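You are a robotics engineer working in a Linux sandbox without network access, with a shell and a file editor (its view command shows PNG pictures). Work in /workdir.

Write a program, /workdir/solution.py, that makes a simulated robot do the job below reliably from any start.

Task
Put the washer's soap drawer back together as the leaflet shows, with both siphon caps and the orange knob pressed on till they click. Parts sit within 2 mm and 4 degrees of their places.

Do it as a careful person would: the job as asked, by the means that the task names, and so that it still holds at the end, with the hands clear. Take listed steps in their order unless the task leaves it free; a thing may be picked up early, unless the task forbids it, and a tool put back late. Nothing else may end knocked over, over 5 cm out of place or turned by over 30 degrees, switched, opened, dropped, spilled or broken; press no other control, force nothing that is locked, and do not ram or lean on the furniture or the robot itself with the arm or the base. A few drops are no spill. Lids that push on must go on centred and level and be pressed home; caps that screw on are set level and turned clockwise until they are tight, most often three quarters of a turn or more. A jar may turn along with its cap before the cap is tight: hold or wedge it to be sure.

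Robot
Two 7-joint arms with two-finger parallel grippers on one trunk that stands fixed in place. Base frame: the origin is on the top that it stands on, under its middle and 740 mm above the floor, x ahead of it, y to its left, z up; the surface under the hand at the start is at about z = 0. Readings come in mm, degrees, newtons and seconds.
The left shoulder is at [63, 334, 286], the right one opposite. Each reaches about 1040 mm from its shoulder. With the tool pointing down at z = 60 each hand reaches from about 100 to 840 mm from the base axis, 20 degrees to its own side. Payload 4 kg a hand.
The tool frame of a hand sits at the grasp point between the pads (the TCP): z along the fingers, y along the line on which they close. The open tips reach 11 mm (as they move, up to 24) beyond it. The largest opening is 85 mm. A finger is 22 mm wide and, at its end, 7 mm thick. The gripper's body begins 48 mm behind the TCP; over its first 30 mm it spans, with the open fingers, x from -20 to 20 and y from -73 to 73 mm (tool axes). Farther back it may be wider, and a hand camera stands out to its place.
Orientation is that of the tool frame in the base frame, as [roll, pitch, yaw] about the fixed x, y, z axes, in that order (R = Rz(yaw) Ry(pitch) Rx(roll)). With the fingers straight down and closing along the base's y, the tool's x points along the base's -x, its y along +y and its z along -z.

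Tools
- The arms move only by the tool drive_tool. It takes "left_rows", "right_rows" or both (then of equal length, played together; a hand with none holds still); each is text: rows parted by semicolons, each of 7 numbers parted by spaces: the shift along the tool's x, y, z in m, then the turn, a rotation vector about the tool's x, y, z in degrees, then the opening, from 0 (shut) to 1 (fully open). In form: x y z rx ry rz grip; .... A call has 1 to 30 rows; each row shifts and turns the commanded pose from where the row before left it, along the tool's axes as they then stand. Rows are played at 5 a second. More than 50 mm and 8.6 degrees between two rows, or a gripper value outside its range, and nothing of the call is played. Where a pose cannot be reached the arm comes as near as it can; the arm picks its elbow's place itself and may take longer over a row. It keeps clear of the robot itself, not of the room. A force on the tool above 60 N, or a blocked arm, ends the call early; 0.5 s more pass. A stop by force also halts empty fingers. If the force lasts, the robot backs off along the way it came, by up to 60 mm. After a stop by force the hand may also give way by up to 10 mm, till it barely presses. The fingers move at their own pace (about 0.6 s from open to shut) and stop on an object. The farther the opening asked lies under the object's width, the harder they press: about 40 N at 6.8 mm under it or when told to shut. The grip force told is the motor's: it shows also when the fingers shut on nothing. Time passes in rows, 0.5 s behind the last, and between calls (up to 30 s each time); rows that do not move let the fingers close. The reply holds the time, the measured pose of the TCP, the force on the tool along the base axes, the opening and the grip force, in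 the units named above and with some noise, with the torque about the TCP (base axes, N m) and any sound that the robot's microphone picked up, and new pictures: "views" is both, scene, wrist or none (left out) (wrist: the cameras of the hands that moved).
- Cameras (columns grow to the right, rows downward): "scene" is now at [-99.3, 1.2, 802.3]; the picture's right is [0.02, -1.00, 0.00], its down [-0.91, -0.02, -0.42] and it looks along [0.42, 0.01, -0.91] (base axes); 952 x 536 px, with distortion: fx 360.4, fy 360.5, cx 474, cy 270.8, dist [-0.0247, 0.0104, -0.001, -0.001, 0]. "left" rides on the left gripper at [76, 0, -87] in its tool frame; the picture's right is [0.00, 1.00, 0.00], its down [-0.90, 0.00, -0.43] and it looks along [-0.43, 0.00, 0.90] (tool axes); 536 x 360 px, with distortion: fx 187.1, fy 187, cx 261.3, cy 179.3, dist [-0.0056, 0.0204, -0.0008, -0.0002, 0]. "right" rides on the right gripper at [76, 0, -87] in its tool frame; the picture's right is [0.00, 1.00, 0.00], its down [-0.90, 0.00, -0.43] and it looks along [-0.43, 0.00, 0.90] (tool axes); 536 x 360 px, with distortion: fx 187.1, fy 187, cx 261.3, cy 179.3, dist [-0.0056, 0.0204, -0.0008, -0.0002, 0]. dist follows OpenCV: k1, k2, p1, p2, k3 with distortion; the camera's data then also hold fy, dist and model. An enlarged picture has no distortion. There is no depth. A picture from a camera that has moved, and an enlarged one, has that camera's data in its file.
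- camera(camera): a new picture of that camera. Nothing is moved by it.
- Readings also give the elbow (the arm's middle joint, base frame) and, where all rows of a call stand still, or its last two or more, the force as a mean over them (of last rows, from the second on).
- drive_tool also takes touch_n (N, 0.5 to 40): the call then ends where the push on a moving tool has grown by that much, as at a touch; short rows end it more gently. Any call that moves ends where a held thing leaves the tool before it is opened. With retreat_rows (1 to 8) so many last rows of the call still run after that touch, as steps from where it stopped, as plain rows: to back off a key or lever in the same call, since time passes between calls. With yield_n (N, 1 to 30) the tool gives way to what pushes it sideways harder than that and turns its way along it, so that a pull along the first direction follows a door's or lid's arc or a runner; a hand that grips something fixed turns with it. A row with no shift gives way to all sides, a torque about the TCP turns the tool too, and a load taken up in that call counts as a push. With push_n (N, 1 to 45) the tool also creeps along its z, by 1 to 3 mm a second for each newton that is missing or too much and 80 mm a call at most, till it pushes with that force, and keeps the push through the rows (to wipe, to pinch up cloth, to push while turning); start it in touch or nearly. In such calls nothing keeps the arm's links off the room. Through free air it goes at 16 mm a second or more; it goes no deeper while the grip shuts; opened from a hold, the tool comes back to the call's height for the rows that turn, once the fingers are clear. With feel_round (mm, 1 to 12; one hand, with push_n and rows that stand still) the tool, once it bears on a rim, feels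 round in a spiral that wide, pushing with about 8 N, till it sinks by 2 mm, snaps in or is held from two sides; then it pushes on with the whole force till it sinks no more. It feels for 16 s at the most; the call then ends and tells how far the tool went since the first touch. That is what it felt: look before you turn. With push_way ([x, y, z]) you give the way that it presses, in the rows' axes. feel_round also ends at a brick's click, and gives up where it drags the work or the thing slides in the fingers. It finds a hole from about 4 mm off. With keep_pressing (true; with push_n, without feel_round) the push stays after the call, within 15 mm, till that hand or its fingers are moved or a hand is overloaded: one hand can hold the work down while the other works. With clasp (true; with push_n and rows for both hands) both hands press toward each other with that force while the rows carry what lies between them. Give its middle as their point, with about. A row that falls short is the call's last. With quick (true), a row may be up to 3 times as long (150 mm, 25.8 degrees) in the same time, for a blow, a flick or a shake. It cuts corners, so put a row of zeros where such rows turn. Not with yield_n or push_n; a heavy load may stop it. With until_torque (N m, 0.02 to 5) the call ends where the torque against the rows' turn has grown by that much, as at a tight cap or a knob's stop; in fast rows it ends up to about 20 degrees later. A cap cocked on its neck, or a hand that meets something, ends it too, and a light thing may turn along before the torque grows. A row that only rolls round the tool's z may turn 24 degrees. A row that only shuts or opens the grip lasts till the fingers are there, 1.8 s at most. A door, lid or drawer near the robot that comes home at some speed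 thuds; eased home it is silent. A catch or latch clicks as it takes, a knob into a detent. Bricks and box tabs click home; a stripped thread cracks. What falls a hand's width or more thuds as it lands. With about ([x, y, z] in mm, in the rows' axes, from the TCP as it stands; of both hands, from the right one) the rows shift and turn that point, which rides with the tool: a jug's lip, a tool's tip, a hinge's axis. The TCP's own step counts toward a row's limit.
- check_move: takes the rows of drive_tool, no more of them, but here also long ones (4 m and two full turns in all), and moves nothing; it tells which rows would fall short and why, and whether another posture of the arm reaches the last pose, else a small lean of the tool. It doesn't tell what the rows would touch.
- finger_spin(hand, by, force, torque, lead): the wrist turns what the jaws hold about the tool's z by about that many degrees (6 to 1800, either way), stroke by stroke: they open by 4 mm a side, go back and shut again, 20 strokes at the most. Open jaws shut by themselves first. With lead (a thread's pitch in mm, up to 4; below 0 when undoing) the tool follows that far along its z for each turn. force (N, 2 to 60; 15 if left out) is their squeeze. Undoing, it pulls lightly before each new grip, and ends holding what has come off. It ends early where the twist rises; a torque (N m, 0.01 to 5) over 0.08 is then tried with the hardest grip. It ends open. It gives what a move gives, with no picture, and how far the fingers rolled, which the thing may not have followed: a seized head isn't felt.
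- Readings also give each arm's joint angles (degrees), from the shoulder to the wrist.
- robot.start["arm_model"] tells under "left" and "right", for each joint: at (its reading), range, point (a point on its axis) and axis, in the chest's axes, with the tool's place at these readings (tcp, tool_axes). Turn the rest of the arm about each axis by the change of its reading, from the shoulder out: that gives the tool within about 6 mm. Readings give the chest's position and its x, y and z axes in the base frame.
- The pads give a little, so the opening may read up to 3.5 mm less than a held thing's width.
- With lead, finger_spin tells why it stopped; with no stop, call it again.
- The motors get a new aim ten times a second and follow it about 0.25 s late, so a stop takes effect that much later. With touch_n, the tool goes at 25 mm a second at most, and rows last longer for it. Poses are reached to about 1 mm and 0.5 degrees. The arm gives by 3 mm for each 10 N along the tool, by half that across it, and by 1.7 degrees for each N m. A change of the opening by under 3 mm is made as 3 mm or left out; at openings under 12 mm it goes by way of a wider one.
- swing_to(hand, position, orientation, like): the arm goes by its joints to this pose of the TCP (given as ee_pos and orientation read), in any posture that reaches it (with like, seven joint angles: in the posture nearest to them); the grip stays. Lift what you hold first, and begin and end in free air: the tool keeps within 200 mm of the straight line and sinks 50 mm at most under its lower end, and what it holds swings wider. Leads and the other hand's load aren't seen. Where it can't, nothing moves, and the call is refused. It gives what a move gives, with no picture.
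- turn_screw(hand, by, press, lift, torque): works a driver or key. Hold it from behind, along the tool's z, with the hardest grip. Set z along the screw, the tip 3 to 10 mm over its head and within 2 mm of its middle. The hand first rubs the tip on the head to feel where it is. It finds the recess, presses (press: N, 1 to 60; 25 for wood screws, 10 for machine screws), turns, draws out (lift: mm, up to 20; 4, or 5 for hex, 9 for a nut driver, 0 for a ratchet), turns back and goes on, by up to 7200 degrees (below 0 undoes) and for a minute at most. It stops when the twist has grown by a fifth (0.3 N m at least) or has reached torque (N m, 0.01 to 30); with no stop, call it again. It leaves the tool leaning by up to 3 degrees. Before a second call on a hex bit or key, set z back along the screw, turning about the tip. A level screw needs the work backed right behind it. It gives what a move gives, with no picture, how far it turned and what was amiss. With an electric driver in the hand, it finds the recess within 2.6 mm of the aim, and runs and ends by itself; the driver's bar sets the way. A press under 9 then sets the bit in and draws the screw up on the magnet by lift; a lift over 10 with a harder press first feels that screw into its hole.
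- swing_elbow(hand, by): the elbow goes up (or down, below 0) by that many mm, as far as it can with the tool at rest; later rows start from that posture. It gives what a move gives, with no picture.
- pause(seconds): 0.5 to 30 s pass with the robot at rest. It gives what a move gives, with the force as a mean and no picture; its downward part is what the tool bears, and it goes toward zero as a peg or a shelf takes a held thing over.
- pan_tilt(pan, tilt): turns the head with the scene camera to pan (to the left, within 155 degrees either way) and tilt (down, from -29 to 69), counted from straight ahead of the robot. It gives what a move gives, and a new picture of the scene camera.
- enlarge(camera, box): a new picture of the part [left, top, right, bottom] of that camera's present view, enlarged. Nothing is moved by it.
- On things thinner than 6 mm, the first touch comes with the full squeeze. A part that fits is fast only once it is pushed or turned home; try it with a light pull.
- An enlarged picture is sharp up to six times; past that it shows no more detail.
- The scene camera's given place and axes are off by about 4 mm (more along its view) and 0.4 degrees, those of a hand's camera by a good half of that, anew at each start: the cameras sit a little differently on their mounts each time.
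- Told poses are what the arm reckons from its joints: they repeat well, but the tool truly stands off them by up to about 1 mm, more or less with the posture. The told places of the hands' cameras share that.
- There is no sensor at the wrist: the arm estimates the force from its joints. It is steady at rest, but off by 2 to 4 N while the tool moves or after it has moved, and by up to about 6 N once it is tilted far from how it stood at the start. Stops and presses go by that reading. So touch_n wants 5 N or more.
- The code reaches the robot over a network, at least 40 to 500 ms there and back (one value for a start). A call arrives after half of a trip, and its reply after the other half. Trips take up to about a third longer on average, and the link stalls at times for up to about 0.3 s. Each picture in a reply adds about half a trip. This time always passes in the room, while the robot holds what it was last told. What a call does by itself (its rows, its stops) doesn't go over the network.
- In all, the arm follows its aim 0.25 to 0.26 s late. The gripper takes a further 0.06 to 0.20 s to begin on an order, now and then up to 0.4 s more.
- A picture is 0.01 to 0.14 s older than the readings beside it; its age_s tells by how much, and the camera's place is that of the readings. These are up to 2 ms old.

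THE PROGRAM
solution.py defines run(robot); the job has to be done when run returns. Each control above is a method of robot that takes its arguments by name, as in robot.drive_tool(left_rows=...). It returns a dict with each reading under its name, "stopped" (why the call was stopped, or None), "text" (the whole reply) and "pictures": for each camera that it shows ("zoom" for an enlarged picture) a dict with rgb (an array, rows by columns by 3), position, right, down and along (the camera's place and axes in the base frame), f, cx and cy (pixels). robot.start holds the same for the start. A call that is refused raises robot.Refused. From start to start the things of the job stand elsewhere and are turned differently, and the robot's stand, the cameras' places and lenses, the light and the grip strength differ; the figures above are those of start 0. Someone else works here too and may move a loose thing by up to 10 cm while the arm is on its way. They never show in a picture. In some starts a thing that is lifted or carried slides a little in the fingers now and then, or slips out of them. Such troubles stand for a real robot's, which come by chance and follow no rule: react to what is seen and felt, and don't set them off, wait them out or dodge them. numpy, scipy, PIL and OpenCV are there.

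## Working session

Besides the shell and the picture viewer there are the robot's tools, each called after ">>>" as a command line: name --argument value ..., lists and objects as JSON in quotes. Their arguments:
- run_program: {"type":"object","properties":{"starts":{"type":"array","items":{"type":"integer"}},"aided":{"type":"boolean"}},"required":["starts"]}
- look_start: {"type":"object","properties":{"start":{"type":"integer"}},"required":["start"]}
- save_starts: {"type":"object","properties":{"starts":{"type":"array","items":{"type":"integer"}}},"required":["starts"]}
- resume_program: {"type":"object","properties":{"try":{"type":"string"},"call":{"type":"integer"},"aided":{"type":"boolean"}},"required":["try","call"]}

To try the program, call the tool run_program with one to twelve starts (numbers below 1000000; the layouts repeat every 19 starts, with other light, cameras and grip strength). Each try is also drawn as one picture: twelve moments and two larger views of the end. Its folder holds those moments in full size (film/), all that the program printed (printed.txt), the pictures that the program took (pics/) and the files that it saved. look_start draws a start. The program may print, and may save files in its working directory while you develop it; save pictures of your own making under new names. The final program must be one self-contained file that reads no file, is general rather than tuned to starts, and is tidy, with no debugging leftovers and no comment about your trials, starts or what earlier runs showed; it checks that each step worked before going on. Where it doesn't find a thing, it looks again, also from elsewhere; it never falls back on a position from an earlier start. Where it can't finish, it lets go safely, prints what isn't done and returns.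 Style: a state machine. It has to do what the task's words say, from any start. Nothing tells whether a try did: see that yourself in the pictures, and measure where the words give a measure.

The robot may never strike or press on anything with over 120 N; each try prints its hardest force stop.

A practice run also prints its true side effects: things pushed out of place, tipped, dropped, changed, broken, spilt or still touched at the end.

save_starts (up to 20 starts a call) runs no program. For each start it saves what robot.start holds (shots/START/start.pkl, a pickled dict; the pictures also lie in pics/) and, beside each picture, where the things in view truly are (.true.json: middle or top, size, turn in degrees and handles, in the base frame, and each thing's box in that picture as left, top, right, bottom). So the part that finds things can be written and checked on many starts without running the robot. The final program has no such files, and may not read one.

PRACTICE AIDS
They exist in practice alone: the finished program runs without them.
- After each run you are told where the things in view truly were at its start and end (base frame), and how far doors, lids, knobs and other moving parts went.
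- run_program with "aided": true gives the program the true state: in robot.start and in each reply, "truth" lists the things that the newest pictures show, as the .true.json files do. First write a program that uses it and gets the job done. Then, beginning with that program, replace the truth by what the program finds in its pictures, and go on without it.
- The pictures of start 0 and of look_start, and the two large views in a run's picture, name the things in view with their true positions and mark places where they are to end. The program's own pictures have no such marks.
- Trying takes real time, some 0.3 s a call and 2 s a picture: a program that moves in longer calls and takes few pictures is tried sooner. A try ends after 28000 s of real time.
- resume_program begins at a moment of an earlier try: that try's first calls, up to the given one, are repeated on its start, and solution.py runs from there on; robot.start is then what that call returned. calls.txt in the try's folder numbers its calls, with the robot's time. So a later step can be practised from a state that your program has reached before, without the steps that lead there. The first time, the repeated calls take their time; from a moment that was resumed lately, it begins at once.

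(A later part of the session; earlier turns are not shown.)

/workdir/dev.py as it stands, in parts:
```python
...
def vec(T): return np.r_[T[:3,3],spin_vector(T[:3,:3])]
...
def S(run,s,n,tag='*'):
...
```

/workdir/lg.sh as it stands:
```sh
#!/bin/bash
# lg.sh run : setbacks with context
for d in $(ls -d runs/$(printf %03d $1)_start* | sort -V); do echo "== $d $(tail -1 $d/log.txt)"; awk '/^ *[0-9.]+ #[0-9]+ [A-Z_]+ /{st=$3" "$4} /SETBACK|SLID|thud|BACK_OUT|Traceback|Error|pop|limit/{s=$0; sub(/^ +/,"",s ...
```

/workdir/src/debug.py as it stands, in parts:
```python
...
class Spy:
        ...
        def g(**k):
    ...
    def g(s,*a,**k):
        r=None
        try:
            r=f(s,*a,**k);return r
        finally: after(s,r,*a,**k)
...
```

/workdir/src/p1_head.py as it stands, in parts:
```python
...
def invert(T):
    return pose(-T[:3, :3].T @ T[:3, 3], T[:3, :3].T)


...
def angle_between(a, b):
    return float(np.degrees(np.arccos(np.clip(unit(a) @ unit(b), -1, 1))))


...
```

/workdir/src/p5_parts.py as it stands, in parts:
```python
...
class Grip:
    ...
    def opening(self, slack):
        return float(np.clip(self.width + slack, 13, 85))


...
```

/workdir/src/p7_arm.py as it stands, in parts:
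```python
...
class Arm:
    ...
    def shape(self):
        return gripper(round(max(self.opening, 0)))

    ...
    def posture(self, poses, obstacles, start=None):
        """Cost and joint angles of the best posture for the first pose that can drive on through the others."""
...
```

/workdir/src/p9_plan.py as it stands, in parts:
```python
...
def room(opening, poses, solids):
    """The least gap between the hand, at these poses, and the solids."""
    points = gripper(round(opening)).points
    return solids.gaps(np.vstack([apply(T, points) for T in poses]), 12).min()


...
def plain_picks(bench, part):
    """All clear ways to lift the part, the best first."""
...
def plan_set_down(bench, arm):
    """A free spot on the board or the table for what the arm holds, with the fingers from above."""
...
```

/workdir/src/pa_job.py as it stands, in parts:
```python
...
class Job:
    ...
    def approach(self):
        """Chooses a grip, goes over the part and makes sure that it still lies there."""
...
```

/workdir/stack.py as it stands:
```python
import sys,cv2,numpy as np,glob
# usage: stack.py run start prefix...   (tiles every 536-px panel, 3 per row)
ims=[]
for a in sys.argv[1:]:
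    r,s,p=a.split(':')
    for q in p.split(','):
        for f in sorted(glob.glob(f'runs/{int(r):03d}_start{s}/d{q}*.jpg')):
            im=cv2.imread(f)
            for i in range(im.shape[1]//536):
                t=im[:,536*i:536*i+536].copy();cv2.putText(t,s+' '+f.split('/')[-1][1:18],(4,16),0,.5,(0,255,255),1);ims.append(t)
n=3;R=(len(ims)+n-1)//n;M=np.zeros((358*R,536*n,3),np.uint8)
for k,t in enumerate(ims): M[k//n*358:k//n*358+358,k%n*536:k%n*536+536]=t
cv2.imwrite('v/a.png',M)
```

>>> run_program --starts '[0,2,5,7,8,9,10,11,12,13,14,16]' --aided true

```text
start 0: the program ran to its end; ended at 481 s after 242 calls; force stops 0; side effects: none; picture: runs/011_start0/film.png
truly, at the start (base frame, mm): long grey divider middle [320.0, 265.0, 34.0], turned -90.0 degrees; short white divider middle [365.0, 375.0, 34.0], turned -90.0 degrees; green liquid gate middle [265.0, 375.0, 41.0], turned -90.0 degrees; blue softener cover middle [362.0, -85.0, 23.0], turned -90.0 degrees; white drawer front middle [148.0, -148.0, 41.0], turned 109.0 degrees; blue siphon cap middle [339.0, -157.0, 19.0], turned 132.0 degrees; yellow siphon cap middle [402.0, -294.0, 10.0], turned 41.0 degrees; orange release knob middle [388.0, -227.0, 20.0], turned 60.0 degrees; soap drawer leaflet middle [584.0, 101.0, 133.0], turned -91.0 degrees; soap drawer tub middle [319.0, 90.0, 37.0], turned -90.0 degrees; green work board middle [320.0, 90.0, 12.0], turned -90.0 degrees
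truly, at the end (base frame, mm): long grey divider middle [320.0, 265.0, 34.0], turned -90.0 degrees; short white divider middle [365.0, 375.0, 34.0], turned -90.0 degrees; green liquid gate middle [265.0, 375.0, 41.0], turned -90.0 degrees; blue softener cover middle [392.0, -82.0, 23.0], turned -90.0 degrees; white drawer front middle [148.0, -148.0, 41.0], turned 109.0 degrees; blue siphon cap middle [318.0, 48.0, 37.0], turned 150.0 degrees; yellow siphon cap middle [399.0, 48.0, 37.0], turned -180.0 degrees; orange release knob middle [404.0, 131.0, 61.0], turned 73.0 degrees; navy hand towel middle [462.0, -746.0, 384.0], its own corners [[450.0, -548.0, 210.0], [454.0, -935.0, 219.0], [466.0, -946.0, 212.0], [478.0, -568.0, 219.0]], 6% lying open
orange knob: it does not click
orange knob: it is not where it showed before
orange knob: it is not where it showed before
orange knob: it is not where it showed before
orange knob: it is not where it showed before
Not done: orange knob, long divider, green gate, short divider, softener cover, drawer front

start 2: the program ran to its end; ended at 769 s after 495 calls; force stops 0; side effects: none; picture: runs/011_start2/film.png
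truly, at the start (base frame, mm): long grey divider middle [320.0, 165.0, 34.0], turned -90.0 degrees; short white divider middle [365.0, 275.0, 34.0], turned -90.0 degrees; green liquid gate middle [265.0, 275.0, 41.0], turned -90.0 degrees; blue softener cover middle [362.0, -185.0, 23.0], turned -90.0 degrees; white drawer front middle [222.0, -250.0, 45.0], turned -90.0 degrees; blue siphon cap middle [315.0, -256.0, 19.0], turned 91.0 degrees; yellow siphon cap middle [352.0, -267.0, 19.0], turned 164.0 degrees; orange release knob middle [445.0, -311.0, 20.0], turned 126.0 degrees; soap drawer tub middle [319.0, -10.0, 37.0], turned -90.0 degrees; soap drawer leaflet middle [590.0, -5.0, 133.0], turned -89.0 degrees; green work board middle [320.0, -10.0, 12.0], turned -90.0 degrees
truly, at the end (base frame, mm): long grey divider middle [331.0, -10.0, 38.0], turned -90.0 degrees; short white divider middle [360.0, -51.0, 38.0], turned -90.0 degrees; green liquid gate middle [361.0, 32.0, 45.0], turned -90.0 degrees; blue softener cover middle [291.0, -51.0, 72.0], turned -90.0 degrees; white drawer front middle [203.0, -10.0, 48.0], turned -90.0 degrees; blue siphon cap middle [319.0, -52.0, 37.0], turned -46.0 degrees; yellow siphon cap middle [400.0, -52.0, 37.0], turned 180.0 degrees; orange release knob middle [405.0, 32.0, 60.0], turned 146.0 degrees
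blue siphon cap: the fingers missed it
blue siphon cap: laid down to be taken anew
The soap drawer is together.

start 5: the program ran to its end; ended at 916 s after 523 calls; force stops 0; side effects: none; picture: runs/011_start5/film.png
truly, at the start (base frame, mm): long grey divider middle [320.0, 265.0, 34.0], turned -90.0 degrees; short white divider middle [365.0, 375.0, 34.0], turned -90.0 degrees; green liquid gate middle [265.0, 375.0, 41.0], turned -90.0 degrees; blue softener cover middle [362.0, -85.0, 23.0], turned -90.0 degrees; white drawer front middle [129.0, -155.0, 41.0], turned -42.0 degrees; blue siphon cap middle [348.0, -226.0, 19.0], turned -139.0 degrees; yellow siphon cap middle [279.0, -246.0, 19.0], turned 11.0 degrees; orange release knob middle [427.0, -229.0, 20.0], turned 2.0 degrees; soap drawer tub middle [319.0, 90.0, 37.0], turned -90.0 degrees; soap drawer leaflet middle [584.0, 56.0, 133.0], turned -93.0 degrees; green work board middle [320.0, 90.0, 12.0], turned -90.0 degrees
truly, at the end (base frame, mm): long grey divider middle [331.0, 90.0, 38.0], turned -90.0 degrees; short white divider middle [361.0, 49.0, 38.0], turned -90.0 degrees; green liquid gate middle [361.0, 132.0, 45.0], turned -90.0 degrees; blue softener cover middle [291.0, 49.0, 72.0], turned -90.0 degrees; white drawer front middle [203.0, 89.0, 48.0], turned -90.0 degrees; yellow siphon cap middle [400.0, 48.0, 37.0], turned -90.0 degrees; orange release knob middle [405.0, 132.0, 60.0], turned 18.0 degrees; navy hand towel middle [462.0, -746.0, 384.0], its own corners [[450.0, -548.0, 210.0], [454.0, -935.0, 219.0], [466.0, -946.0, 212.0], [478.0, -568.0, 219.0]], 6% lying open
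blue siphon cap: it does not click
softener cover: it has been moved
The soap drawer is together.

start 7: the program ran to its end; ended at 656 s after 375 calls; force stops 0; side effects: none; picture: runs/011_start7/film.png
truly, at the start (base frame, mm): long grey divider middle [355.0, 185.0, 22.0], turned 68.0 degrees; short white divider middle [365.0, 325.0, 34.0], turned -90.0 degrees; green liquid gate middle [265.0, 325.0, 41.0], turned -90.0 degrees; blue softener cover middle [362.0, -135.0, 23.0], turned -90.0 degrees; white drawer front middle [244.0, -287.0, 45.0], turned -94.0 degrees; blue siphon cap middle [433.0, -344.0, 10.0], turned -113.0 degrees; yellow siphon cap middle [472.0, -271.0, 15.0], turned 8.0 degrees; orange release knob middle [326.0, -314.0, 20.0], turned 146.0 degrees; soap drawer leaflet middle [582.0, 26.0, 133.0], turned -91.0 degrees; soap drawer tub middle [319.0, 40.0, 37.0], turned -90.0 degrees; green work board middle [320.0, 40.0, 12.0], turned -90.0 degrees
truly, at the end (base frame, mm): long grey divider middle [331.0, 41.0, 38.0], turned -90.0 degrees; short white divider middle [347.0, -2.0, 44.0], turned -146.0 degrees; green liquid gate middle [361.0, 82.0, 45.0], turned -90.0 degrees; blue softener cover middle [362.0, -135.0, 23.0], turned -90.0 degrees; white drawer front middle [244.0, -287.0, 45.0], turned -94.0 degrees; blue siphon cap middle [319.0, -2.0, 37.0], turned 180.0 degrees; yellow siphon cap middle [400.0, -2.0, 37.0], turned -82.0 degrees; orange release knob middle [405.0, 82.0, 60.0], turned 172.0 degrees
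short divider: it is not in the fingers
short divider: it does not show
short divider: it does not show
short divider: it does not show
short divider: it does not show
Not done: short divider, softener cover, drawer front

start 8: the program ran to its end; ended at 653 s after 325 calls; force stops 0; side effects: none; picture: runs/011_start8/film.png
truly, at the start (base frame, mm): long grey divider middle [320.0, 165.0, 34.0], turned -90.0 degrees; short white divider middle [365.0, 275.0, 34.0], turned -90.0 degrees; green liquid gate middle [265.0, 275.0, 41.0], turned -90.0 degrees; blue softener cover middle [362.0, -185.0, 23.0], turned -90.0 degrees; white drawer front middle [180.0, -236.0, 45.0], turned -115.0 degrees; blue siphon cap middle [344.0, -267.0, 19.0], turned 93.0 degrees; yellow siphon cap middle [464.0, -381.0, 15.0], turned -90.0 degrees; orange release knob middle [444.0, -275.0, 20.0], turned 179.0 degrees; soap drawer tub middle [319.0, -10.0, 37.0], turned -90.0 degrees; soap drawer leaflet middle [579.0, -26.0, 133.0], turned -91.0 degrees; green work board middle [320.0, -10.0, 12.0], turned -90.0 degrees
truly, at the end (base frame, mm): long grey divider middle [320.0, 165.0, 34.0], turned -90.0 degrees; short white divider middle [365.0, 275.0, 34.0], turned -90.0 degrees; green liquid gate middle [265.0, 275.0, 41.0], turned -90.0 degrees; blue softener cover middle [362.0, -185.0, 23.0], turned -90.0 degrees; white drawer front middle [180.0, -236.0, 45.0], turned -115.0 degrees; blue siphon cap middle [318.0, -52.0, 37.0], turned 179.0 degrees; yellow siphon cap middle [399.0, -53.0, 37.0], turned 131.0 degrees; orange release knob middle [404.0, 32.0, 61.0], turned 171.0 degrees
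yellow siphon cap: it does not click
yellow siphon cap: it does not click
orange knob: it does not click
orange knob: it is not where it showed before
orange knob: there is no room for the fingers
orange knob: it is not where it showed before
orange knob: it is not where it showed before
Not done: orange knob, long divider, green gate, short divider, softener cover, drawer front

start 9: the program ran to its end; ended at 184 s after 68 calls; force stops 0; side effects: drawer yellow siphon is still touched; picture: runs/011_start9/film.png
truly, at the start (base frame, mm): long grey divider middle [369.0, 205.0, 21.0], turned -90.0 degrees; short white divider middle [365.0, 375.0, 34.0], turned -90.0 degrees; green liquid gate middle [265.0, 375.0, 41.0], turned -90.0 degrees; blue softener cover middle [432.0, -104.0, 23.0], turned -177.0 degrees; white drawer front middle [99.0, -150.0, 36.0], turned 95.0 degrees; blue siphon cap middle [280.0, -223.0, 19.0], turned 68.0 degrees; yellow siphon cap middle [348.0, -287.0, 10.0], turned -176.0 degrees; orange release knob middle [429.0, -220.0, 20.0], turned -83.0 degrees; soap drawer leaflet middle [593.0, 90.0, 133.0], turned -90.0 degrees; soap drawer tub middle [319.0, 90.0, 37.0], turned -90.0 degrees; green work board middle [320.0, 90.0, 12.0], turned -90.0 degrees
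truly, at the end (base frame, mm): long grey divider middle [369.0, 205.0, 21.0], turned -90.0 degrees; short white divider middle [365.0, 375.0, 34.0], turned -90.0 degrees; green liquid gate middle [265.0, 375.0, 41.0], turned -90.0 degrees; blue softener cover middle [432.0, -104.0, 23.0], turned -177.0 degrees; white drawer front middle [99.0, -150.0, 36.0], turned 95.0 degrees; blue siphon cap middle [280.0, -223.0, 19.0], turned 68.0 degrees; yellow siphon cap middle [315.0, 507.0, 438.0], turned -89.0 degrees; orange release knob middle [429.0, -220.0, 20.0], turned -83.0 degrees; navy hand towel middle [462.0, -746.0, 384.0], its own corners [[450.0, -548.0, 210.0], [454.0, -935.0, 219.0], [466.0, -946.0, 212.0], [478.0, -568.0, 219.0]], 6% lying open
yellow siphon cap: laid down to be taken anew
yellow siphon cap: there is no free spot
yellow siphon cap: there is no free spot
yellow siphon cap: there is no free spot
yellow siphon cap: there is no free spot
there is no free spot
Not done: yellow siphon cap, blue siphon cap, orange knob, long divider, green gate, short divider, softener cover, drawer front

start 10: the program ran to its end; ended at 804 s after 499 calls; force stops 0; side effects: none; picture: runs/011_start10/film.png
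truly, at the start (base frame, mm): long grey divider middle [270.0, 215.0, 34.0], turned -90.0 degrees; short white divider middle [315.0, 325.0, 34.0], turned -90.0 degrees; green liquid gate middle [215.0, 325.0, 41.0], turned -90.0 degrees; blue softener cover middle [312.0, -135.0, 23.0], turned -90.0 degrees; white drawer front middle [172.0, -200.0, 45.0], turned -90.0 degrees; blue siphon cap middle [273.0, -226.0, 19.0], turned -46.0 degrees; yellow siphon cap middle [400.0, -270.0, 19.0], turned 0.0 degrees; orange release knob middle [404.0, -333.0, 15.0], turned 149.0 degrees; soap drawer leaflet middle [534.0, 54.0, 133.0], turned -88.0 degrees; soap drawer tub middle [269.0, 40.0, 37.0], turned -90.0 degrees; green work board middle [270.0, 40.0, 12.0], turned -90.0 degrees
truly, at the end (base frame, mm): long grey divider middle [280.0, 40.0, 38.0], turned -90.0 degrees; short white divider middle [311.0, -3.0, 38.0], turned -90.0 degrees; green liquid gate middle [311.0, 82.0, 45.0], turned -90.0 degrees; blue softener cover middle [241.0, -1.0, 72.0], turned -90.0 degrees; white drawer front middle [153.0, 40.0, 48.0], turned -90.0 degrees; blue siphon cap middle [268.0, -2.0, 37.0], turned 179.0 degrees; yellow siphon cap middle [349.0, -2.0, 37.0], turned 180.0 degrees; orange release knob middle [355.0, 82.0, 60.0], turned -67.0 degrees
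orange knob: laid down to be taken anew
The soap drawer is together.

start 11: the program ran to its end; ended at 532 s after 228 calls; force stops 0; side effects: none; picture: runs/011_start11/film.png
truly, at the start (base frame, mm): long grey divider middle [320.0, 215.0, 34.0], turned -90.0 degrees; short white divider middle [365.0, 325.0, 34.0], turned -90.0 degrees; green liquid gate middle [265.0, 325.0, 41.0], turned -90.0 degrees; blue softener cover middle [362.0, -135.0, 23.0], turned -90.0 degrees; white drawer front middle [222.0, -200.0, 45.0], turned -90.0 degrees; blue siphon cap middle [433.0, -356.0, 10.0], turned 167.0 degrees; yellow siphon cap middle [352.0, -209.0, 19.0], turned 0.0 degrees; orange release knob middle [288.0, -337.0, 12.0], turned -177.0 degrees; soap drawer leaflet middle [580.0, 30.0, 133.0], turned -90.0 degrees; soap drawer tub middle [319.0, 40.0, 37.0], turned -90.0 degrees; green work board middle [320.0, 40.0, 12.0], turned -90.0 degrees
truly, at the end (base frame, mm): long grey divider middle [320.0, 215.0, 34.0], turned -90.0 degrees; short white divider middle [365.0, 325.0, 34.0], turned -90.0 degrees; green liquid gate middle [265.0, 325.0, 41.0], turned -90.0 degrees; blue softener cover middle [362.0, -135.0, 23.0], turned -90.0 degrees; white drawer front middle [222.0, -200.0, 45.0], turned -90.0 degrees; blue siphon cap middle [318.0, -2.0, 37.0], turned 180.0 degrees; yellow siphon cap middle [399.0, -3.0, 37.0], turned -134.0 degrees; orange release knob middle [288.0, -337.0, 12.0], turned -177.0 degrees
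yellow siphon cap: it does not click
orange knob: the left arm finds no clear way
orange knob: the left arm finds no clear way
orange knob: the left arm finds no clear way
orange knob: the left arm finds no clear way
orange knob: the left arm finds no clear way
Not done: orange knob, long divider, green gate, short divider, softener cover, drawer front

start 12: the program ran to its end; ended at 663 s after 306 calls; force stops 0; side effects: none; picture: runs/011_start12/film.png
truly, at the start (base frame, mm): long grey divider middle [320.0, 115.0, 34.0], turned -90.0 degrees; short white divider middle [365.0, 225.0, 34.0], turned -90.0 degrees; green liquid gate middle [265.0, 225.0, 41.0], turned -90.0 degrees; blue softener cover middle [362.0, -235.0, 23.0], turned -90.0 degrees; white drawer front middle [222.0, -300.0, 45.0], turned -90.0 degrees; blue siphon cap middle [497.0, -415.0, 10.0], turned -73.0 degrees; yellow siphon cap middle [366.0, -336.0, 19.0], turned 95.0 degrees; orange release knob middle [344.0, -449.0, 12.0], turned -5.0 degrees; soap drawer leaflet middle [590.0, -64.0, 133.0], turned -91.0 degrees; soap drawer tub middle [319.0, -60.0, 37.0], turned -90.0 degrees; green work board middle [320.0, -60.0, 12.0], turned -90.0 degrees
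truly, at the end (base frame, mm): long grey divider middle [320.0, 115.0, 34.0], turned -90.0 degrees; short white divider middle [365.0, 225.0, 34.0], turned -90.0 degrees; green liquid gate middle [265.0, 225.0, 41.0], turned -90.0 degrees; blue softener cover middle [362.0, -235.0, 23.0], turned -90.0 degrees; white drawer front middle [222.0, -300.0, 45.0], turned -90.0 degrees; blue siphon cap middle [318.0, -102.0, 37.0], turned 0.0 degrees; yellow siphon cap middle [399.0, -102.0, 37.0], turned 151.0 degrees; orange release knob middle [404.0, -18.0, 61.0], turned 68.0 degrees
yellow siphon cap: it does not click
orange knob: it does not click
orange knob: it is not where it showed before
orange knob: it is not where it showed before
orange knob: it is not where it showed before
orange knob: it is not where it showed before
Not done: orange knob, long divider, green gate, short divider, softener cover, drawer front

start 13: the program ran to its end; ended at 697 s after 315 calls; force stops 0; side effects: none; picture: runs/011_start13/film.png
truly, at the start (base frame, mm): long grey divider middle [270.0, 165.0, 34.0], turned -90.0 degrees; short white divider middle [315.0, 275.0, 34.0], turned -90.0 degrees; green liquid gate middle [215.0, 275.0, 41.0], turned -90.0 degrees; blue softener cover middle [346.0, -185.0, 23.0], turned -122.0 degrees; white drawer front middle [172.0, -250.0, 45.0], turned -90.0 degrees; blue siphon cap middle [341.0, -411.0, 10.0], turned -67.0 degrees; yellow siphon cap middle [247.0, -402.0, 10.0], turned -76.0 degrees; orange release knob middle [420.0, -377.0, 11.0], turned -157.0 degrees; soap drawer leaflet middle [540.0, -10.0, 133.0], turned -90.0 degrees; soap drawer tub middle [269.0, -10.0, 37.0], turned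 -90.0 degrees; green work board middle [270.0, -10.0, 12.0], turned -90.0 degrees
truly, at the end (base frame, mm): long grey divider middle [270.0, 165.0, 34.0], turned -90.0 degrees; short white divider middle [315.0, 275.0, 34.0], turned -90.0 degrees; green liquid gate middle [215.0, 275.0, 41.0], turned -90.0 degrees; blue softener cover middle [346.0, -185.0, 23.0], turned -122.0 degrees; white drawer front middle [172.0, -250.0, 45.0], turned -90.0 degrees; blue siphon cap middle [268.0, -52.0, 37.0], turned 92.0 degrees; yellow siphon cap middle [349.0, -52.0, 37.0], turned -150.0 degrees; orange release knob middle [354.0, 33.0, 61.0], turned -105.0 degrees
blue siphon cap: the fingers missed it
blue siphon cap: a swing was stopped: stopped (right hand): the held thing left the tool; the commanded pose is now the measured one
blue siphon cap: it does not click
orange knob: it does not click
orange knob: it is not where it showed before
orange knob: it is not where it showed before
orange knob: it is not where it showed before
orange knob: it is not where it showed before
Not done: orange knob, long divider, green gate, short divider, softener cover, drawer front

start 14: the program ran to its end; ended at 576 s after 287 calls; force stops 0; side effects: none; picture: runs/011_start14/film.png
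truly, at the start (base frame, mm): long grey divider middle [320.0, 215.0, 34.0], turned -90.0 degrees; short white divider middle [365.0, 325.0, 34.0], turned -90.0 degrees; green liquid gate middle [265.0, 325.0, 41.0], turned -90.0 degrees; blue softener cover middle [336.0, -132.0, 23.0], turned -78.0 degrees; white drawer front middle [232.0, -305.0, 45.0], turned 27.0 degrees; blue siphon cap middle [425.0, -343.0, 10.0], turned -129.0 degrees; yellow siphon cap middle [387.0, -217.0, 19.0], turned 88.0 degrees; orange release knob middle [453.0, -215.0, 20.0], turned 99.0 degrees; soap drawer leaflet middle [576.0, 105.0, 133.0], turned -89.0 degrees; soap drawer tub middle [319.0, 40.0, 37.0], turned -90.0 degrees; green work board middle [320.0, 40.0, 12.0], turned -90.0 degrees
truly, at the end (base frame, mm): long grey divider middle [320.0, 215.0, 34.0], turned -90.0 degrees; short white divider middle [365.0, 325.0, 34.0], turned -90.0 degrees; green liquid gate middle [265.0, 325.0, 41.0], turned -90.0 degrees; blue softener cover middle [336.0, -132.0, 23.0], turned -78.0 degrees; white drawer front middle [232.0, -305.0, 45.0], turned 27.0 degrees; blue siphon cap middle [318.0, -2.0, 37.0], turned 180.0 degrees; yellow siphon cap middle [399.0, -2.0, 37.0], turned 124.0 degrees; orange release knob middle [404.0, 82.0, 61.0], turned 115.0 degrees
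yellow siphon cap: it does not click
orange knob: it does not click
orange knob: it is not where it showed before
orange knob: it is not where it showed before
orange knob: it is not where it showed before
orange knob: it is not where it showed before
Not done: orange knob, long divider, green gate, short divider, softener cover, drawer front

start 16: the program ran to its end; ended at 482 s after 273 calls; force stops 0; side effects: none; picture: runs/011_start16/film.png
truly, at the start (base frame, mm): long grey divider middle [320.0, 165.0, 34.0], turned -90.0 degrees; short white divider middle [365.0, 275.0, 34.0], turned -90.0 degrees; green liquid gate middle [265.0, 275.0, 41.0], turned -90.0 degrees; blue softener cover middle [362.0, -185.0, 23.0], turned -90.0 degrees; white drawer front middle [187.0, -240.0, 45.0], turned -95.0 degrees; blue siphon cap middle [435.0, -297.0, 19.0], turned -32.0 degrees; yellow siphon cap middle [346.0, -269.0, 19.0], turned 29.0 degrees; orange release knob middle [384.0, -429.0, 11.0], turned 114.0 degrees; soap drawer leaflet middle [581.0, -50.0, 133.0], turned -91.0 degrees; soap drawer tub middle [319.0, -10.0, 37.0], turned -90.0 degrees; green work board middle [320.0, -10.0, 12.0], turned -90.0 degrees
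truly, at the end (base frame, mm): long grey divider middle [320.0, 165.0, 34.0], turned -90.0 degrees; short white divider middle [365.0, 275.0, 34.0], turned -90.0 degrees; green liquid gate middle [265.0, 275.0, 41.0], turned -90.0 degrees; blue softener cover middle [391.0, -194.0, 23.0], turned -91.0 degrees; white drawer front middle [187.0, -240.0, 45.0], turned -95.0 degrees; blue siphon cap middle [318.0, -53.0, 37.0], turned -126.0 degrees; yellow siphon cap middle [399.0, -53.0, 37.0], turned 179.0 degrees; orange release knob middle [404.0, 32.0, 61.0], turned 171.0 degrees
blue siphon cap: it does not click
orange knob: it does not click
orange knob: it is not where it showed before
orange knob: it is not where it showed before
orange knob: it is not where it showed before
orange knob: it is not where it showed before
Not done: orange knob, long divider, green gate, short divider, softener cover, drawer front
```

```bash
cd /workdir && grep -B6 "does not click" runs/011_start0/log.txt runs/011_start8/log.txt -h | cut -c1-190 | head -16; n=$(grep "does not click" runs/011_start0/log.txt | head -1 | sed 's/.*#\([0-9]*\).*/\1/'); grep -A2 -E "^#($((n-3))|$((n-2))|$((n-1))) " runs/011_start0/all.txt | cut -c1-150; ./lg.sh 11 125 | grep -v -E "does not click|not where it showed|does not show"
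```

```text
 346.0 #189    load sup 0.93 n 327 chg [-0.37 -0.32 -0.04  0.05 -0.12 -0.  ] drift [-0.1  0.   0.8  0.1 -0.  -0.9 -0.1 -0.   1.9] vs grip [ 0.12  0.02  0.1   0.3  -0.45 -0.21] w 24.8 
 354.6 #196    off [-0.15  0.53 18.61  0.05 -0.27 -0.03] yaw 180
 354.6 #196 INSERT orange knob
 358.1 #197    off [-0.78 -0.39  1.41 -0.17  0.3   0.07] yaw 180
 358.1 #197 RELEASE orange knob
 363.9 #200 PRESS orange knob
 372.3 #204 !! SETBACK it does not click
--
 148.0 #66    off [-0.31 -0.39 35.77 -0.35 -0.18 -0.03] yaw 0
 148.0 #66 INSERT yellow siphon cap
 154.3 #67    > drive_tool left {'touch_n': 8.0} stopped in row 26 (left hand): the force on the tool changed by as muc [] p [399.3, -51.2, 66.7] F [-1.2, 1.1, 1.0] w 20.9
 154.3 #67    off [-0.2  -0.19  1.87 -0.35 -0.18 -0.03] yaw 0
 154.3 #67 RELEASE yellow siphon cap
 159.6 #70 PRESS yellow siphon cap
 168.6 #74 !! SETBACK it does not click
--
#201 365.0 drive_tool ['right_rows']
    l [403.5, 247.3, 206.9] [178.9, 40.4, 88.9] q [-17.4, 21.2, 2.4, 117.2, -43.5, 65.0, -42.2] F [-0.1, -0.5, 1.5] w 0.0
    r [403.7, 131.0, 154.6] [179.6, -0.6, 29.8] q [53.1, 43.0, -0.7, 71.4, 1.2, 65.2, -24.4] F [-0.8, 0.8, -2.6] w 0.0
#202 367.1 drive_tool ['right_rows']
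    l [403.5, 247.3, 206.9] [178.9, 40.4, 88.9] q [-17.4, 21.2, 2.4, 117.2, -43.5, 65.0, -42.2] F [-0.1, -0.3, 1.3] w 0.0
    r [404.9, 132.2, 104.3] [-179.9, 0.2, 29.8] q [52.4, 46.9, -1.2, 73.7, 0.8, 59.6, -23.8] F [-0.3, 2.5, -1.4] w 0.0
#203 369.6 drive_tool ['right_rows', 'touch_n']
    l [403.5, 247.3, 206.9] [178.9, 40.4, 88.9] q [-17.4, 21.2, 2.4, 117.2, -43.5, 65.0, -42.2] F [0.0, -0.3, 1.4] w 0.0
    r [404.5, 132.6, 95.9] [-179.9, 0.1, 29.8] q [52.5, 47.4, -1.2, 74.3, 0.8, 58.4, -23.9] F [-1.3, 1.9, 5.1] w 0.0
== runs/011_start0  481.3 #242 END real 658 cpu 67
== runs/011_start2  768.5 #495 END real 1076 cpu 77
  [TAKE blue] 190.6 #106 !! SETBACK the fingers missed it
  [SET_DOWN blue] 241.4 #130 !! SETBACK laid down to be taken anew
  [BACK_OUT green] 548.5 #332 BACK_OUT green gate
== runs/011_start5  916.4 #522 END real 1201 cpu 70
  [HAND_OVER yellow] 105.7 #44 load sup 0.80 n 337  [-0. 0. 0. 0. 0. 0.] w 19.2 SLID
  [APPROACH softener] 746.4 #413 !! SETBACK it has been moved
== runs/011_start7  649.2 #375 END real 837 cpu 58
  [ALIGN short] 611.4 #342 load sup 0.84 n 368  [-0. -0. 0. 0. 0. 0.] w 4.0 SLID
  [ALIGN short] 637.7 #367 !! SETBACK it is not in the fingers
== runs/011_start8  652.7 #323 END real 891 cpu 79
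  [APPROACH orange] 599.5 #304 !! SETBACK there is no room for the fingers
== runs/011_start9  183.4 #67 END real 226 cpu 32
  [SET_DOWN yellow] 108.2 #40 !! SETBACK laid down to be taken anew
  [HAND_OVER yellow] 175.0 #64 load sup 0.73 n 207  [-0. -0. 0. 0. 0. 0.] w 19.2 SLID
  [SET_DOWN yellow] 175.0 #64 !! SETBACK there is no free spot
  [RECOVER yellow] 177.8 #65 !! SETBACK there is no free spot
  [RECOVER yellow] 177.8 #65 !! SETBACK there is no free spot
  [RECOVER yellow] 177.8 #65 !! SETBACK there is no free spot
== runs/011_start10  804.1 #499 END real 1077 cpu 75
  [SET_DOWN orange] 321.5 #179 !! SETBACK laid down to be taken anew
  [BACK_OUT short] 632.0 #375 BACK_OUT short divider
== runs/011_start11  532.0 #228 END real 711 cpu 89
  [APPROACH orange] 431.0 #196 !! SETBACK the left arm finds no clear way
  [APPROACH orange] 456.0 #204 !! SETBACK the left arm finds no clear way
  [APPROACH orange] 481.3 #212 !! SETBACK the left arm finds no clear way
  [APPROACH orange] 506.4 #220 !! SETBACK the left arm finds no clear way
  [APPROACH orange] 532.0 #228 !! SETBACK the left arm finds no clear way
== runs/011_start12  663.1 #306 END real 846 cpu 70
== runs/011_start13  696.9 #313 END real 894 cpu 105
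  [TAKE blue] 234.3 #103 !! SETBACK the fingers missed it
  [HAND_OVER blue] 295.5 #125 !! SETBACK a swing was stopped: the held thing left the tool
== runs/011_start14  576.3 #287 END real 766 cpu 66
== runs/011_start16  481.7 #273 END real 662 cpu 64
```

```bash
cd /workdir && F='anchor|  at |INSPECT|APPROACH|TAKE|LOCATE|RECOVER'; echo 9; grep -v -E "$F" runs/011_start9/log.txt | sed -n 3,22p | cut -c1-200; echo 11; awk '/LOCATE orange/{f=1} f' runs/011_start11/log.txt | grep -v -E "$F" | head -7| cut -c1-330; echo 7;  awk '/CARRY short/{f=1} f' runs/011_start7/log.txt | grep -v -E "$F" | head -14| cut -c1-200; echo 2; awk '/LOCATE blue/{f=1} f' runs/011_start2/log.txt | grep -v -E "$F" | head -16| cut -c1-200;  echo 10; awk '/LOCATE orange/{f=1} f' runs/011_start10/log.txt | grep -v -E "$F" | head -12| cut -c1-200
```

```text
9
  75.3 #27    measure yellow siphon cap sup 0.86 [277, 154] mid [ 347.47 -286.73   10.4 ] rot [-11.15  86.79  -4.3 ] drift [-0.  -0.4 -5.9  0.  -0.8 -2.6 -0.  -0.6 -3.6]
  83.1 #30    pre sup 0.94 n 156 chg [ 1.75 -0.46  0.    0.    0.   -0.03]
  83.1 #30    pick right cost 8.2 grip [-17.84   0.    19.4   69.28  69.28  69.28] 52.8
  94.1 #35 HAND_OVER yellow siphon cap
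  94.1 #35 SET_DOWN yellow siphon cap
 103.9 #38    > drive_tool right {'touch_n': 8.0} stopped in row 13 (right hand): the force on the tool changed by as mu [] p [310.9, -129.5, 37.4] F [-0.7, -0.3, 3.3] w 38.8
 108.2 #40 !! SETBACK laid down to be taken anew
 141.7 #51    measure yellow siphon cap sup 0.86 [336, 229] mid [ 309.89 -128.37   19.83] rot [-22.77  86.11  24.01] drift [ 0.   0.1 -8.1 -0.2 -0.4 -3.1 -0.1 -0.7 -3.1]
 154.8 #56    pre sup 0.90 n 268 chg [-0.45 -0.34  0.    0.02 -0.04  0.02]
 154.8 #56    pick left cost 10.9 grip [-16.46   0.     8.     0.    90.     0.  ] 34.8
 165.5 #61 HAND_OVER yellow siphon cap
 175.0 #64    load sup 0.73 n 207 chg [12.05 -2.11 -1.13 -0.   13.72 -0.22] drift [-0.  -0.  -2.3] vs grip [-0. -0.  0.  0.  0.  0.] w 19.2 SLID
 175.0 #64 HAND_OVER yellow siphon cap
 175.0 #64 SET_DOWN yellow siphon cap
 175.0 #64 !! SETBACK there is no free spot
 177.8 #65 !! SETBACK there is no free spot
 177.8 #65 !! SETBACK there is no free spot
 177.8 #65 !! SETBACK there is no free spot
 177.8 #65 GIVE_UP yellow siphon cap
 177.8 #65    REFUSED swing_to it found no way there; nothing moved {'hand': 'left', 'position': [314.24460817942975, 506.4487002140977, 451.64386705167135], 'orientation': [180.0, -8.175067118975676e
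11
 422.5 #194    measure orange knob sup 0.90 [130, 301] mid [ 288.02 -337.79   11.68] rot [ 70.01  59.75 -65.15] drift [-0.  -0.5  0.1 -0.1 -0.8 -1.6 -0.7  0.4 -1.2]
 431.0 #196    pre sup 0.90 n 728 chg [ 0.04 -1.39  0.1   1.07 -0.1  -0.77]
 431.0 #196    pick left cost 5.9 grip [-16.28   0.    11.   127.28   0.   127.28] 38.8
 431.0 #196 !! SETBACK the left arm finds no clear way
 448.9 #202    measure orange knob sup 0.91 [125, 292] mid [ 288.01 -337.77   11.56] rot [ 73.33  53.47 -58.25] drift [-0.  -0.5  0.9 -0.1 -0.6 -1.8 -0.9  0.4 -1.3]
 456.0 #204    pre sup 0.91 n 721 chg [ 0.01 -1.34  0.34  1.31 -0.14 -0.73]
 456.0 #204    pick left cost 5.9 grip [-16.28   0.    11.   127.28   0.   127.28] 38.8
7
 602.7 #333 CARRY short divider
 611.4 #336 ALIGN short divider
 611.4 #342    load sup 0.84 n 368 chg [-0.28  0.44 13.88 -0.66  0.06  0.18] drift [ 0.1 -0.  -0.6  0.1 -0.1 -2.  -0.1 -0.1 -0.8] vs grip [-0. -0.  0.  0.  0.  0.] w 4.0 SLID
 618.0 #343    off [ -0.15   0.14 139.66  -0.05   0.48  -0.32] yaw -0
 618.0 #343 CARRY short divider
 627.0 #347 ALIGN short divider
 627.0 #353    load sup 0.82 n 393 chg [-0.08  0.42 -0.1   0.14  0.06  0.05] drift [ 0.2 -0.  -0.7  0.  -0.1 -2.1 -0.  -0.1 -2.3] vs grip [-0.1   0.46 -0.1   0.14  0.06  0.05] w 4.0 
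 637.7 #361    > drive_tool left {} stopped in row 1 (left hand): the held thing left the tool; the comman [] p [361.0, -2.6, 144.1] F [0.2, -1.4, 0.8] w 0.0
 637.7 #367    off [ 0.03 -0.03 59.76 -0.1   0.44 -0.36] yaw -0
 637.7 #367 !! SETBACK it is not in the fingers
 649.2 #372 !! SETBACK it does not show
 649.2 #373 !! SETBACK it does not show
 649.2 #374 !! SETBACK it does not show
 649.2 #375 !! SETBACK it does not show
2
 172.4 #98    measure blue siphon cap sup 0.81 [168, 247] mid [ 314.67 -255.99   19.58] rot [ 67.41  66.83 -67.57] drift [ 0.  -0.2 -5.8 -0.1 -0.8 -3.2 -0.4 -0.1 -1.9]
 172.4 #98    measure softener cover sup 0.83 [1188, 435] mid [ 362.4  -185.64   21.84] rot [-0.09 -0.16 -0.05] drift [-0.1 -0.5  2.2 -0.2  0.5 -0.1 -0.5  0.6  0.4]
 180.7 #101    pre sup 0.85 n 268 chg [-0.65  0.46  0.   -0.01 -0.   -0.12]
 180.7 #101    pick right cost 12.2 grip [-16.46   0.     8.     0.    90.     0.  ] 34.8
 190.6 #106 !! SETBACK the fingers missed it
 213.2 #117    measure blue siphon cap sup 0.88 [150, 243] mid [ 261.69 -335.7    19.65] rot [ 57.81  71.7  -52.44] drift [ 0.1 -0.4 -2.  -0.2 -0.8 -3.3 -0.5 -0.4 -2.3]
 213.2 #117    measure drawer front sup 0.82 [832, -315] mid [ 221.34 -249.94   44.53] rot [ 0.07 -0.61 -0.02] drift [ 0.1 -0.5  0.7 -0.  -0.1  0.1 -0.6 -0.1  0.5]
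 219.2 #120    pre sup 0.92 n 160 chg [ 0.81  0.26 -0.    0.03  0.01  0.27]
 219.2 #120    pick right cost 9.2 grip [-17.24   4.62  19.4   75.73  58.11  58.11] 52.8
 229.2 #125 HAND_OVER blue siphon cap
 229.2 #125 SET_DOWN blue siphon cap
 237.3 #128    > drive_tool right {'touch_n': 8.0} stopped in row 13 (right hand): the force on the tool changed by as mu [] p [315.9, -330.0, 37.2] F [-0.1, -0.4, 2.0] w 38.7
 241.4 #130 !! SETBACK laid down to be taken anew
 260.5 #138    measure blue siphon cap sup 0.86 [188, 294] mid [ 309.87 -330.17   19.7 ] rot [ 71.47  61.63 -64.47] drift [ 0.  -0.2 -6.6 -0.2 -0.9 -3.  -0.4 -0.3 -2.3]
 264.3 #141    pre sup 0.87 n 258 chg [-0.65  0.39  0.   -0.02 -0.   -0.05]
 264.3 #141    pick right cost 12.9 grip [-18.49   0.     1.8    0.    75.     0.  ] 34.8
10
 283.0 #163    measure orange knob sup 0.92 [261, 132] mid [ 404.48 -333.34   15.61] rot [25.49  2.37  0.02] drift [ 0.3 -0.2  0.7  0.3 -0.2  0.1 -0.1  0.  -0. ]
 288.5 #166    pre sup 0.97 n 177 chg [ 0.19 -0.17  0.    0.02  0.01  0.03]
 288.5 #166    pick right cost 6.1 grip [-18.59   0.    22.89   0.   120.     0.  ] 38.8
 300.2 #174 HAND_OVER orange knob
 300.2 #174 SET_DOWN orange knob
 317.3 #177    > drive_tool right {'touch_n': 8.0} stopped in row 13 (right hand): the force on the tool changed by as mu [] p [360.7, -266.9, 39.0] F [-0.8, 1.3, 0.4] w 24.8
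 321.5 #179 !! SETBACK laid down to be taken anew
 342.6 #187    measure orange knob sup 0.95 [314, 162] mid [ 360.99 -281.16   22.15] rot [-67.77  69.46  68.33] drift [ 0.1 -0.   0.1  0.2  0.1 -0.9  0.1 -0.3 -0.3]
 348.7 #190    pre sup 0.96 n 248 chg [-0.58 -0.12  0.    0.03 -0.   -0.01]
 348.7 #190    pick right cost 12.7 grip [-18.31   0.    -7.15   0.    75.     0.  ] 38.8
 358.4 #195 HAND_OVER orange knob
 363.6 #197    load sup 0.79 n 135 chg [-0.07  0.53  0.28 -0.12 -0.99 -0.23] drift [ 0.  -0.   1.5] vs grip [-0.23  0.51  0.93 -0.61 -1.33 -0.18] w 24.0 
```

```bash
cd /workdir && cat > m20.py <<'EOF'
from dev import *
for s,n in((11,194),(10,163)):
    j,b=S(11,s,n,'approach');p=j.part
    t=time.time();picks=plain_picks(b,p);print(s,len(picks),time.time()-t,vec(invert(b.tub)@p.T))
    for k in picks[:40:3]: print('  ',k.arm.name,'%.1f'%k.cost,vec(k.grip.T),k.grip.placing,k.grip.width,k.posture.round())
    things=b.things(p)
    print([(round(angle_between((p.T@g.T)[:3,2],-Z)),round(room(g.width,[p.T@g.T],things),1),round(room(g.opening(7),approach(p.T@g.T),things),1)) for g in p.grips if g.placing])
j,b=S(11,9,64,'set_down');a=j.arm
print(vec(a.held),vec(invert(a.held)),plan_set_down(b,a))
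EOF
python3 m20.py; grep SLID runs/011_start5/log.txt
```

```text
11 8 0.3905503749847412 [ -42.12 -367.12   11.04   66.38   65.84  -71.63]
   left 5.9 [-16.28   0.    11.   127.28   0.   127.28] False 24.8 [70. 62. -0. 41. -2. 73. 21.]
   left 7.5 [-18.31   0.     4.85 109.58   0.   142.8 ] False 24.8 [ 67.  49.  -0.  74. -12.  40.  32.]
   left 8.8 [-19.78   0.    11.     0.    90.     0.  ] False 24.8 [  70.   62.   -0.   41.   -2.   73. -159.]
[(86, np.float64(-182.4), np.float64(-184.9)), (86, np.float64(-182.4), np.float64(-185.0)), (86, np.float64(-184.9), np.float64(-184.9)), (86, np.float64(-185.0), np.float64(-185.0)), (86, np.float64(-182.4), np.float64(-185.0)), (86, np.float64(-182.4), np.float64(-185.0)), (86, np.float64(-184.9), np.float64(-184.9)), (86, np.float64(-185.0), np.float64(-185.0)), (86, np.float64(-182.4), np.float64(-185.0)), (86, np.float64(-182.4), np.float64(-184.9)), (86, np.float64(-185.0), np.float64(-185.0)), (86, np.float64(-184.9), np.float64(-184.9)), (86, np.float64(-182.4), np.float64(-185.0)), (86, np.float64(-182.4), np.float64(-185.0)), (86, np.float64(-185.0), np.float64(-185.0)), (86, np.float64(-184.9), np.float64(-184.9)), (86, np.float64(-182.4), np.float64(-184.9)), (86, np.float64(-182.4), np.float64(-185.0)), (86, np.float64(-184.9), np.float64(-184.9)), (86, np.float64(-185.0), np.float64(-185.0)), (86, np.float64(-182.4), np.float64(-185.0)), (86, np.float64(-182.4), np.float64(-185.0)), (86, np.float64(-184.9), np.float64(-184.9)), (86, np.float64(-185.0), np.float64(-185.0))]
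10 20 0.1887376308441162 [ 123.7  -368.57    5.65   18.88   20.73  -83.15]
   right 6.1 [-18.59   0.    22.89   0.   120.     0.  ] False 24.8 [ 35.  36.   0. 116.  38.  54.  31.]
   right 7.5 [-18.59   0.    22.89 155.88  -0.    90.  ] False 24.8 [  66.   43.   46.  117.    4.   43. -113.]
   left 8.5 [-22.09   0.    22.89 155.88  -0.    90.  ] False 24.8 [ 53.  48.  -0.  86. -48.  24.  72.]
   left 8.8 [-22.09   0.    22.89   0.   120.     0.  ] False 24.8 [  53.   48.   -0.   86.  -48.   24. -108.]
   right 9.6 [-16.85  -7.86  22.89 -26.11 117.76  15.07] False 24.8 [ 45.  30.   0. 142.  77.  39.  -5.]
   left 10.4 [-20.02  -9.34  22.89 -26.11 117.76  15.07] False 24.8 [ 69.  46.  -0.  93.  70.  14. 110.]
   right 13.3 [ -16.85   -7.86   22.89 -142.52  -31.6   -82.28] False 24.8 [  45.   30.    0.  142. -103.  -39.   -5.]
[(26, np.float64(-27.5), np.float64(-59.8)), (26, np.float64(-27.5), np.float64(-59.7)), (26, np.float64(-29.2), np.float64(-61.5)), (26, np.float64(-29.2), np.float64(-61.4)), (26, np.float64(-27.5), np.float64(-59.7)), (26, np.float64(-27.5), np.float64(-59.8)), (26, np.float64(-29.2), np.float64(-61.5)), (26, np.float64(-29.2), np.float64(-61.5)), (26, np.float64(-27.5), np.float64(-59.7)), (26, np.float64(-27.5), np.float64(-59.8)), (26, np.float64(-29.2), np.float64(-61.4)), (26, np.float64(-29.2), np.float64(-61.5)), (26, np.float64(-27.5), np.float64(-59.8)), (26, np.float64(-27.5), np.float64(-59.7)), (26, np.float64(-29.2), np.float64(-61.5)), (26, np.float64(-29.2), np.float64(-61.5)), (26, np.float64(-27.5), np.float64(-59.8)), (26, np.float64(-27.5), np.float64(-59.7)), (26, np.float64(-29.2), np.float64(-61.5)), (26, np.float64(-29.2), np.float64(-61.4)), (26, np.float64(-27.5), np.float64(-59.7)), (26, np.float64(-27.5), np.float64(-59.8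)), (26, np.float64(-29.2), np.float64(-61.5)), (26, np.float64(-29.2), np.float64(-61.5))]
[ 19.95  -2.05  16.11  -0.42 -91.51   0.1 ] [-15.57   2.07  20.37   0.42  91.51  -0.1 ] None
 105.7 #44    load sup 0.80 n 337 chg [-1.75  0.2   2.24 -0.07  1.05 -0.13] drift [-0.8  0.9 -1.7 -0.3  0.4 -2.2] vs grip [-0.  0.  0.  0.  0.  0.] w 19.2 SLID
```

```bash
cd /workdir && ls runs/011_start7/pics | tail -5; grep -n "LOCATE short" runs/011_start7/log.txt; python3 - <<'EOF'
import cv2,numpy as np,glob,json
fs=sorted(glob.glob('/workdir/runs/011_start7/pics/*.png'))
big=[f for f in fs if cv2.imread(f).shape[1]>900]
js=[(f,json.load(open(f[:-4]+'.json'))) for f in big]
fl=js[-1][1].get('f',js[-1][1].get('fx'))
ov=[f for f,j in js if abs(j.get('f',j.get('fx'))-fl)<1]
print(ov)
a,b=cv2.imread(ov[-5]).astype(np.float32),cv2.imread(ov[-1]).astype(np.float32)
d=np.abs(cv2.GaussianBlur(a-b,(0,0),1)).max(2)
M=np.hstack([x[90:370,380:580] for x in (a,b,np.clip(d*8,0,255)[...,None].repeat(3,2))])
cv2.imwrite('/workdir/v/a.png',cv2.resize(M,None,fx=2.2,fy=2.2,interpolation=cv2.INTER_CUBIC))
EOF
```

```text
420_zoom.png
422_zoom.json
422_zoom.png
423_zoom.json
423_zoom.png
164: 556.3 #313 LOCATE short divider
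192: 640.9 #368 LOCATE short divider
196: 649.2 #372 LOCATE short divider
200: 649.2 #373 LOCATE short divider
204: 649.2 #374 LOCATE short divider
['/workdir/runs/011_start7/pics/026_zoom.png', '/workdir/runs/011_start7/pics/109_zoom.png', '/workdir/runs/011_start7/pics/182_zoom.png', '/workdir/runs/011_start7/pics/240_zoom.png', '/workdir/runs/011_start7/pics/303_zoom.png', '/workdir/runs/011_start7/pics/361_zoom.png', '/workdir/runs/011_start7/pics/419_zoom.png', '/workdir/runs/011_start7/pics/420_zoom.png', '/workdir/runs/011_start7/pics/422_zoom.png', '/workdir/runs/011_start7/pics/423_zoom.png'][ WARN:0@1.555] global loadsave.cpp:1063 imwrite_ Unsupported depth image for selected encoder is fallbacked to CV_8U.
```

View /workdir/v/a.png

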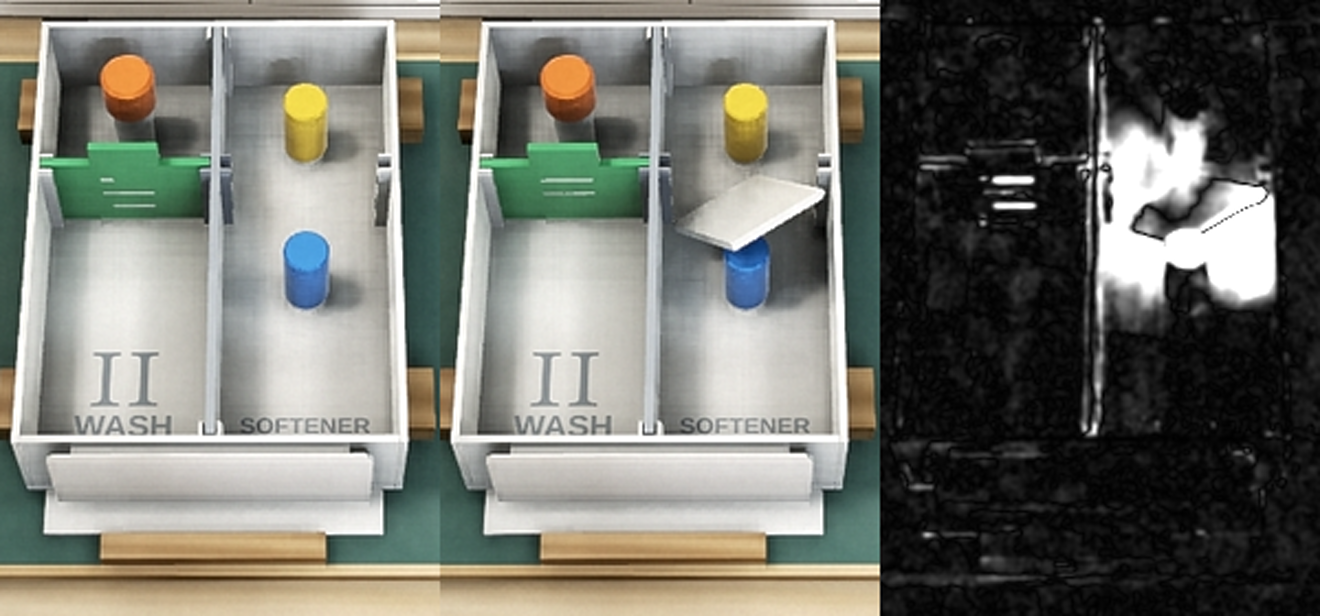

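```bash
cd /workdir
grep -h -B4 BACK_OUT runs/011_start{2,10}/log.txt runs/010_start6/log.txt | grep -v -E "anchor|load" | cut -c1-170; ls runs/011_start2 runs/011_start5 | grep -E "measure_green.*jpg|measure_short.*jpg"; python3 - <<'EOF'
import glob,os
f=[os.path.basename(x)[1:5] for x in sorted(glob.glob('/workdir/runs/011_start5/d*measure_*[gs][rh][eo]*.jpg'))]
print(f);os.system('python3 stack.py 11:5:'+','.join(f))
EOF
```

```text
 538.0 #330    off [-0.37 -0.08 59.97 -0.03  0.23  0.06] yaw -0
 538.0 #330 INSERT green gate
 548.5 #332    > drive_tool right {'touch_n': 8.0} stopped in row 12 (right hand): the force on the tool changed by as mu [] p [360.4, 32.4, 82.2] F [-2.0, 0.3, 2.2] w 4.
 548.5 #332    off [-0.29  0.51  1.87 -0.03  0.23  0.06] yaw -0
 548.5 #332 BACK_OUT green gate
--
 621.2 #373    off [-0.04 -0.14 60.19  0.05  0.01  0.13] yaw -0
 621.2 #373 INSERT short divider
 632.0 #375    > drive_tool left {'touch_n': 8.0} stopped in row 12 (left hand): the force on the tool changed by as muc [] p [310.5, -3.5, 73.8] F [-1.4, 1.0, 0.8] w 4.0
 632.0 #375    off [ 0.55 -0.96  1.59 -0.05  0.01  0.13] yaw -0
 632.0 #375 BACK_OUT short divider
--
 656.1 #364    off [-0.41 -0.26 60.53  0.04 -0.08 -0.13] yaw 0
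 656.1 #364 INSERT short divider
 666.2 #366    > drive_tool left {'touch_n': 8.0} stopped in row 12 (left hand): the force on the tool changed by as muc [] p [360.1, 46.6, 73.7] F [-0.3, 0.1, 1.1] w 4.1
 666.2 #366    off [-0.02  0.05  1.63  0.04  0.02 -0.13] yaw 0
 666.2 #366 BACK_OUT short divider
d0303_measure_green_gate.jpg
d0365_measure_short_divider.jpg
d0316_measure_green_gate.jpg
d0364_measure_short_divider.jpg
['0316', '0364']
```

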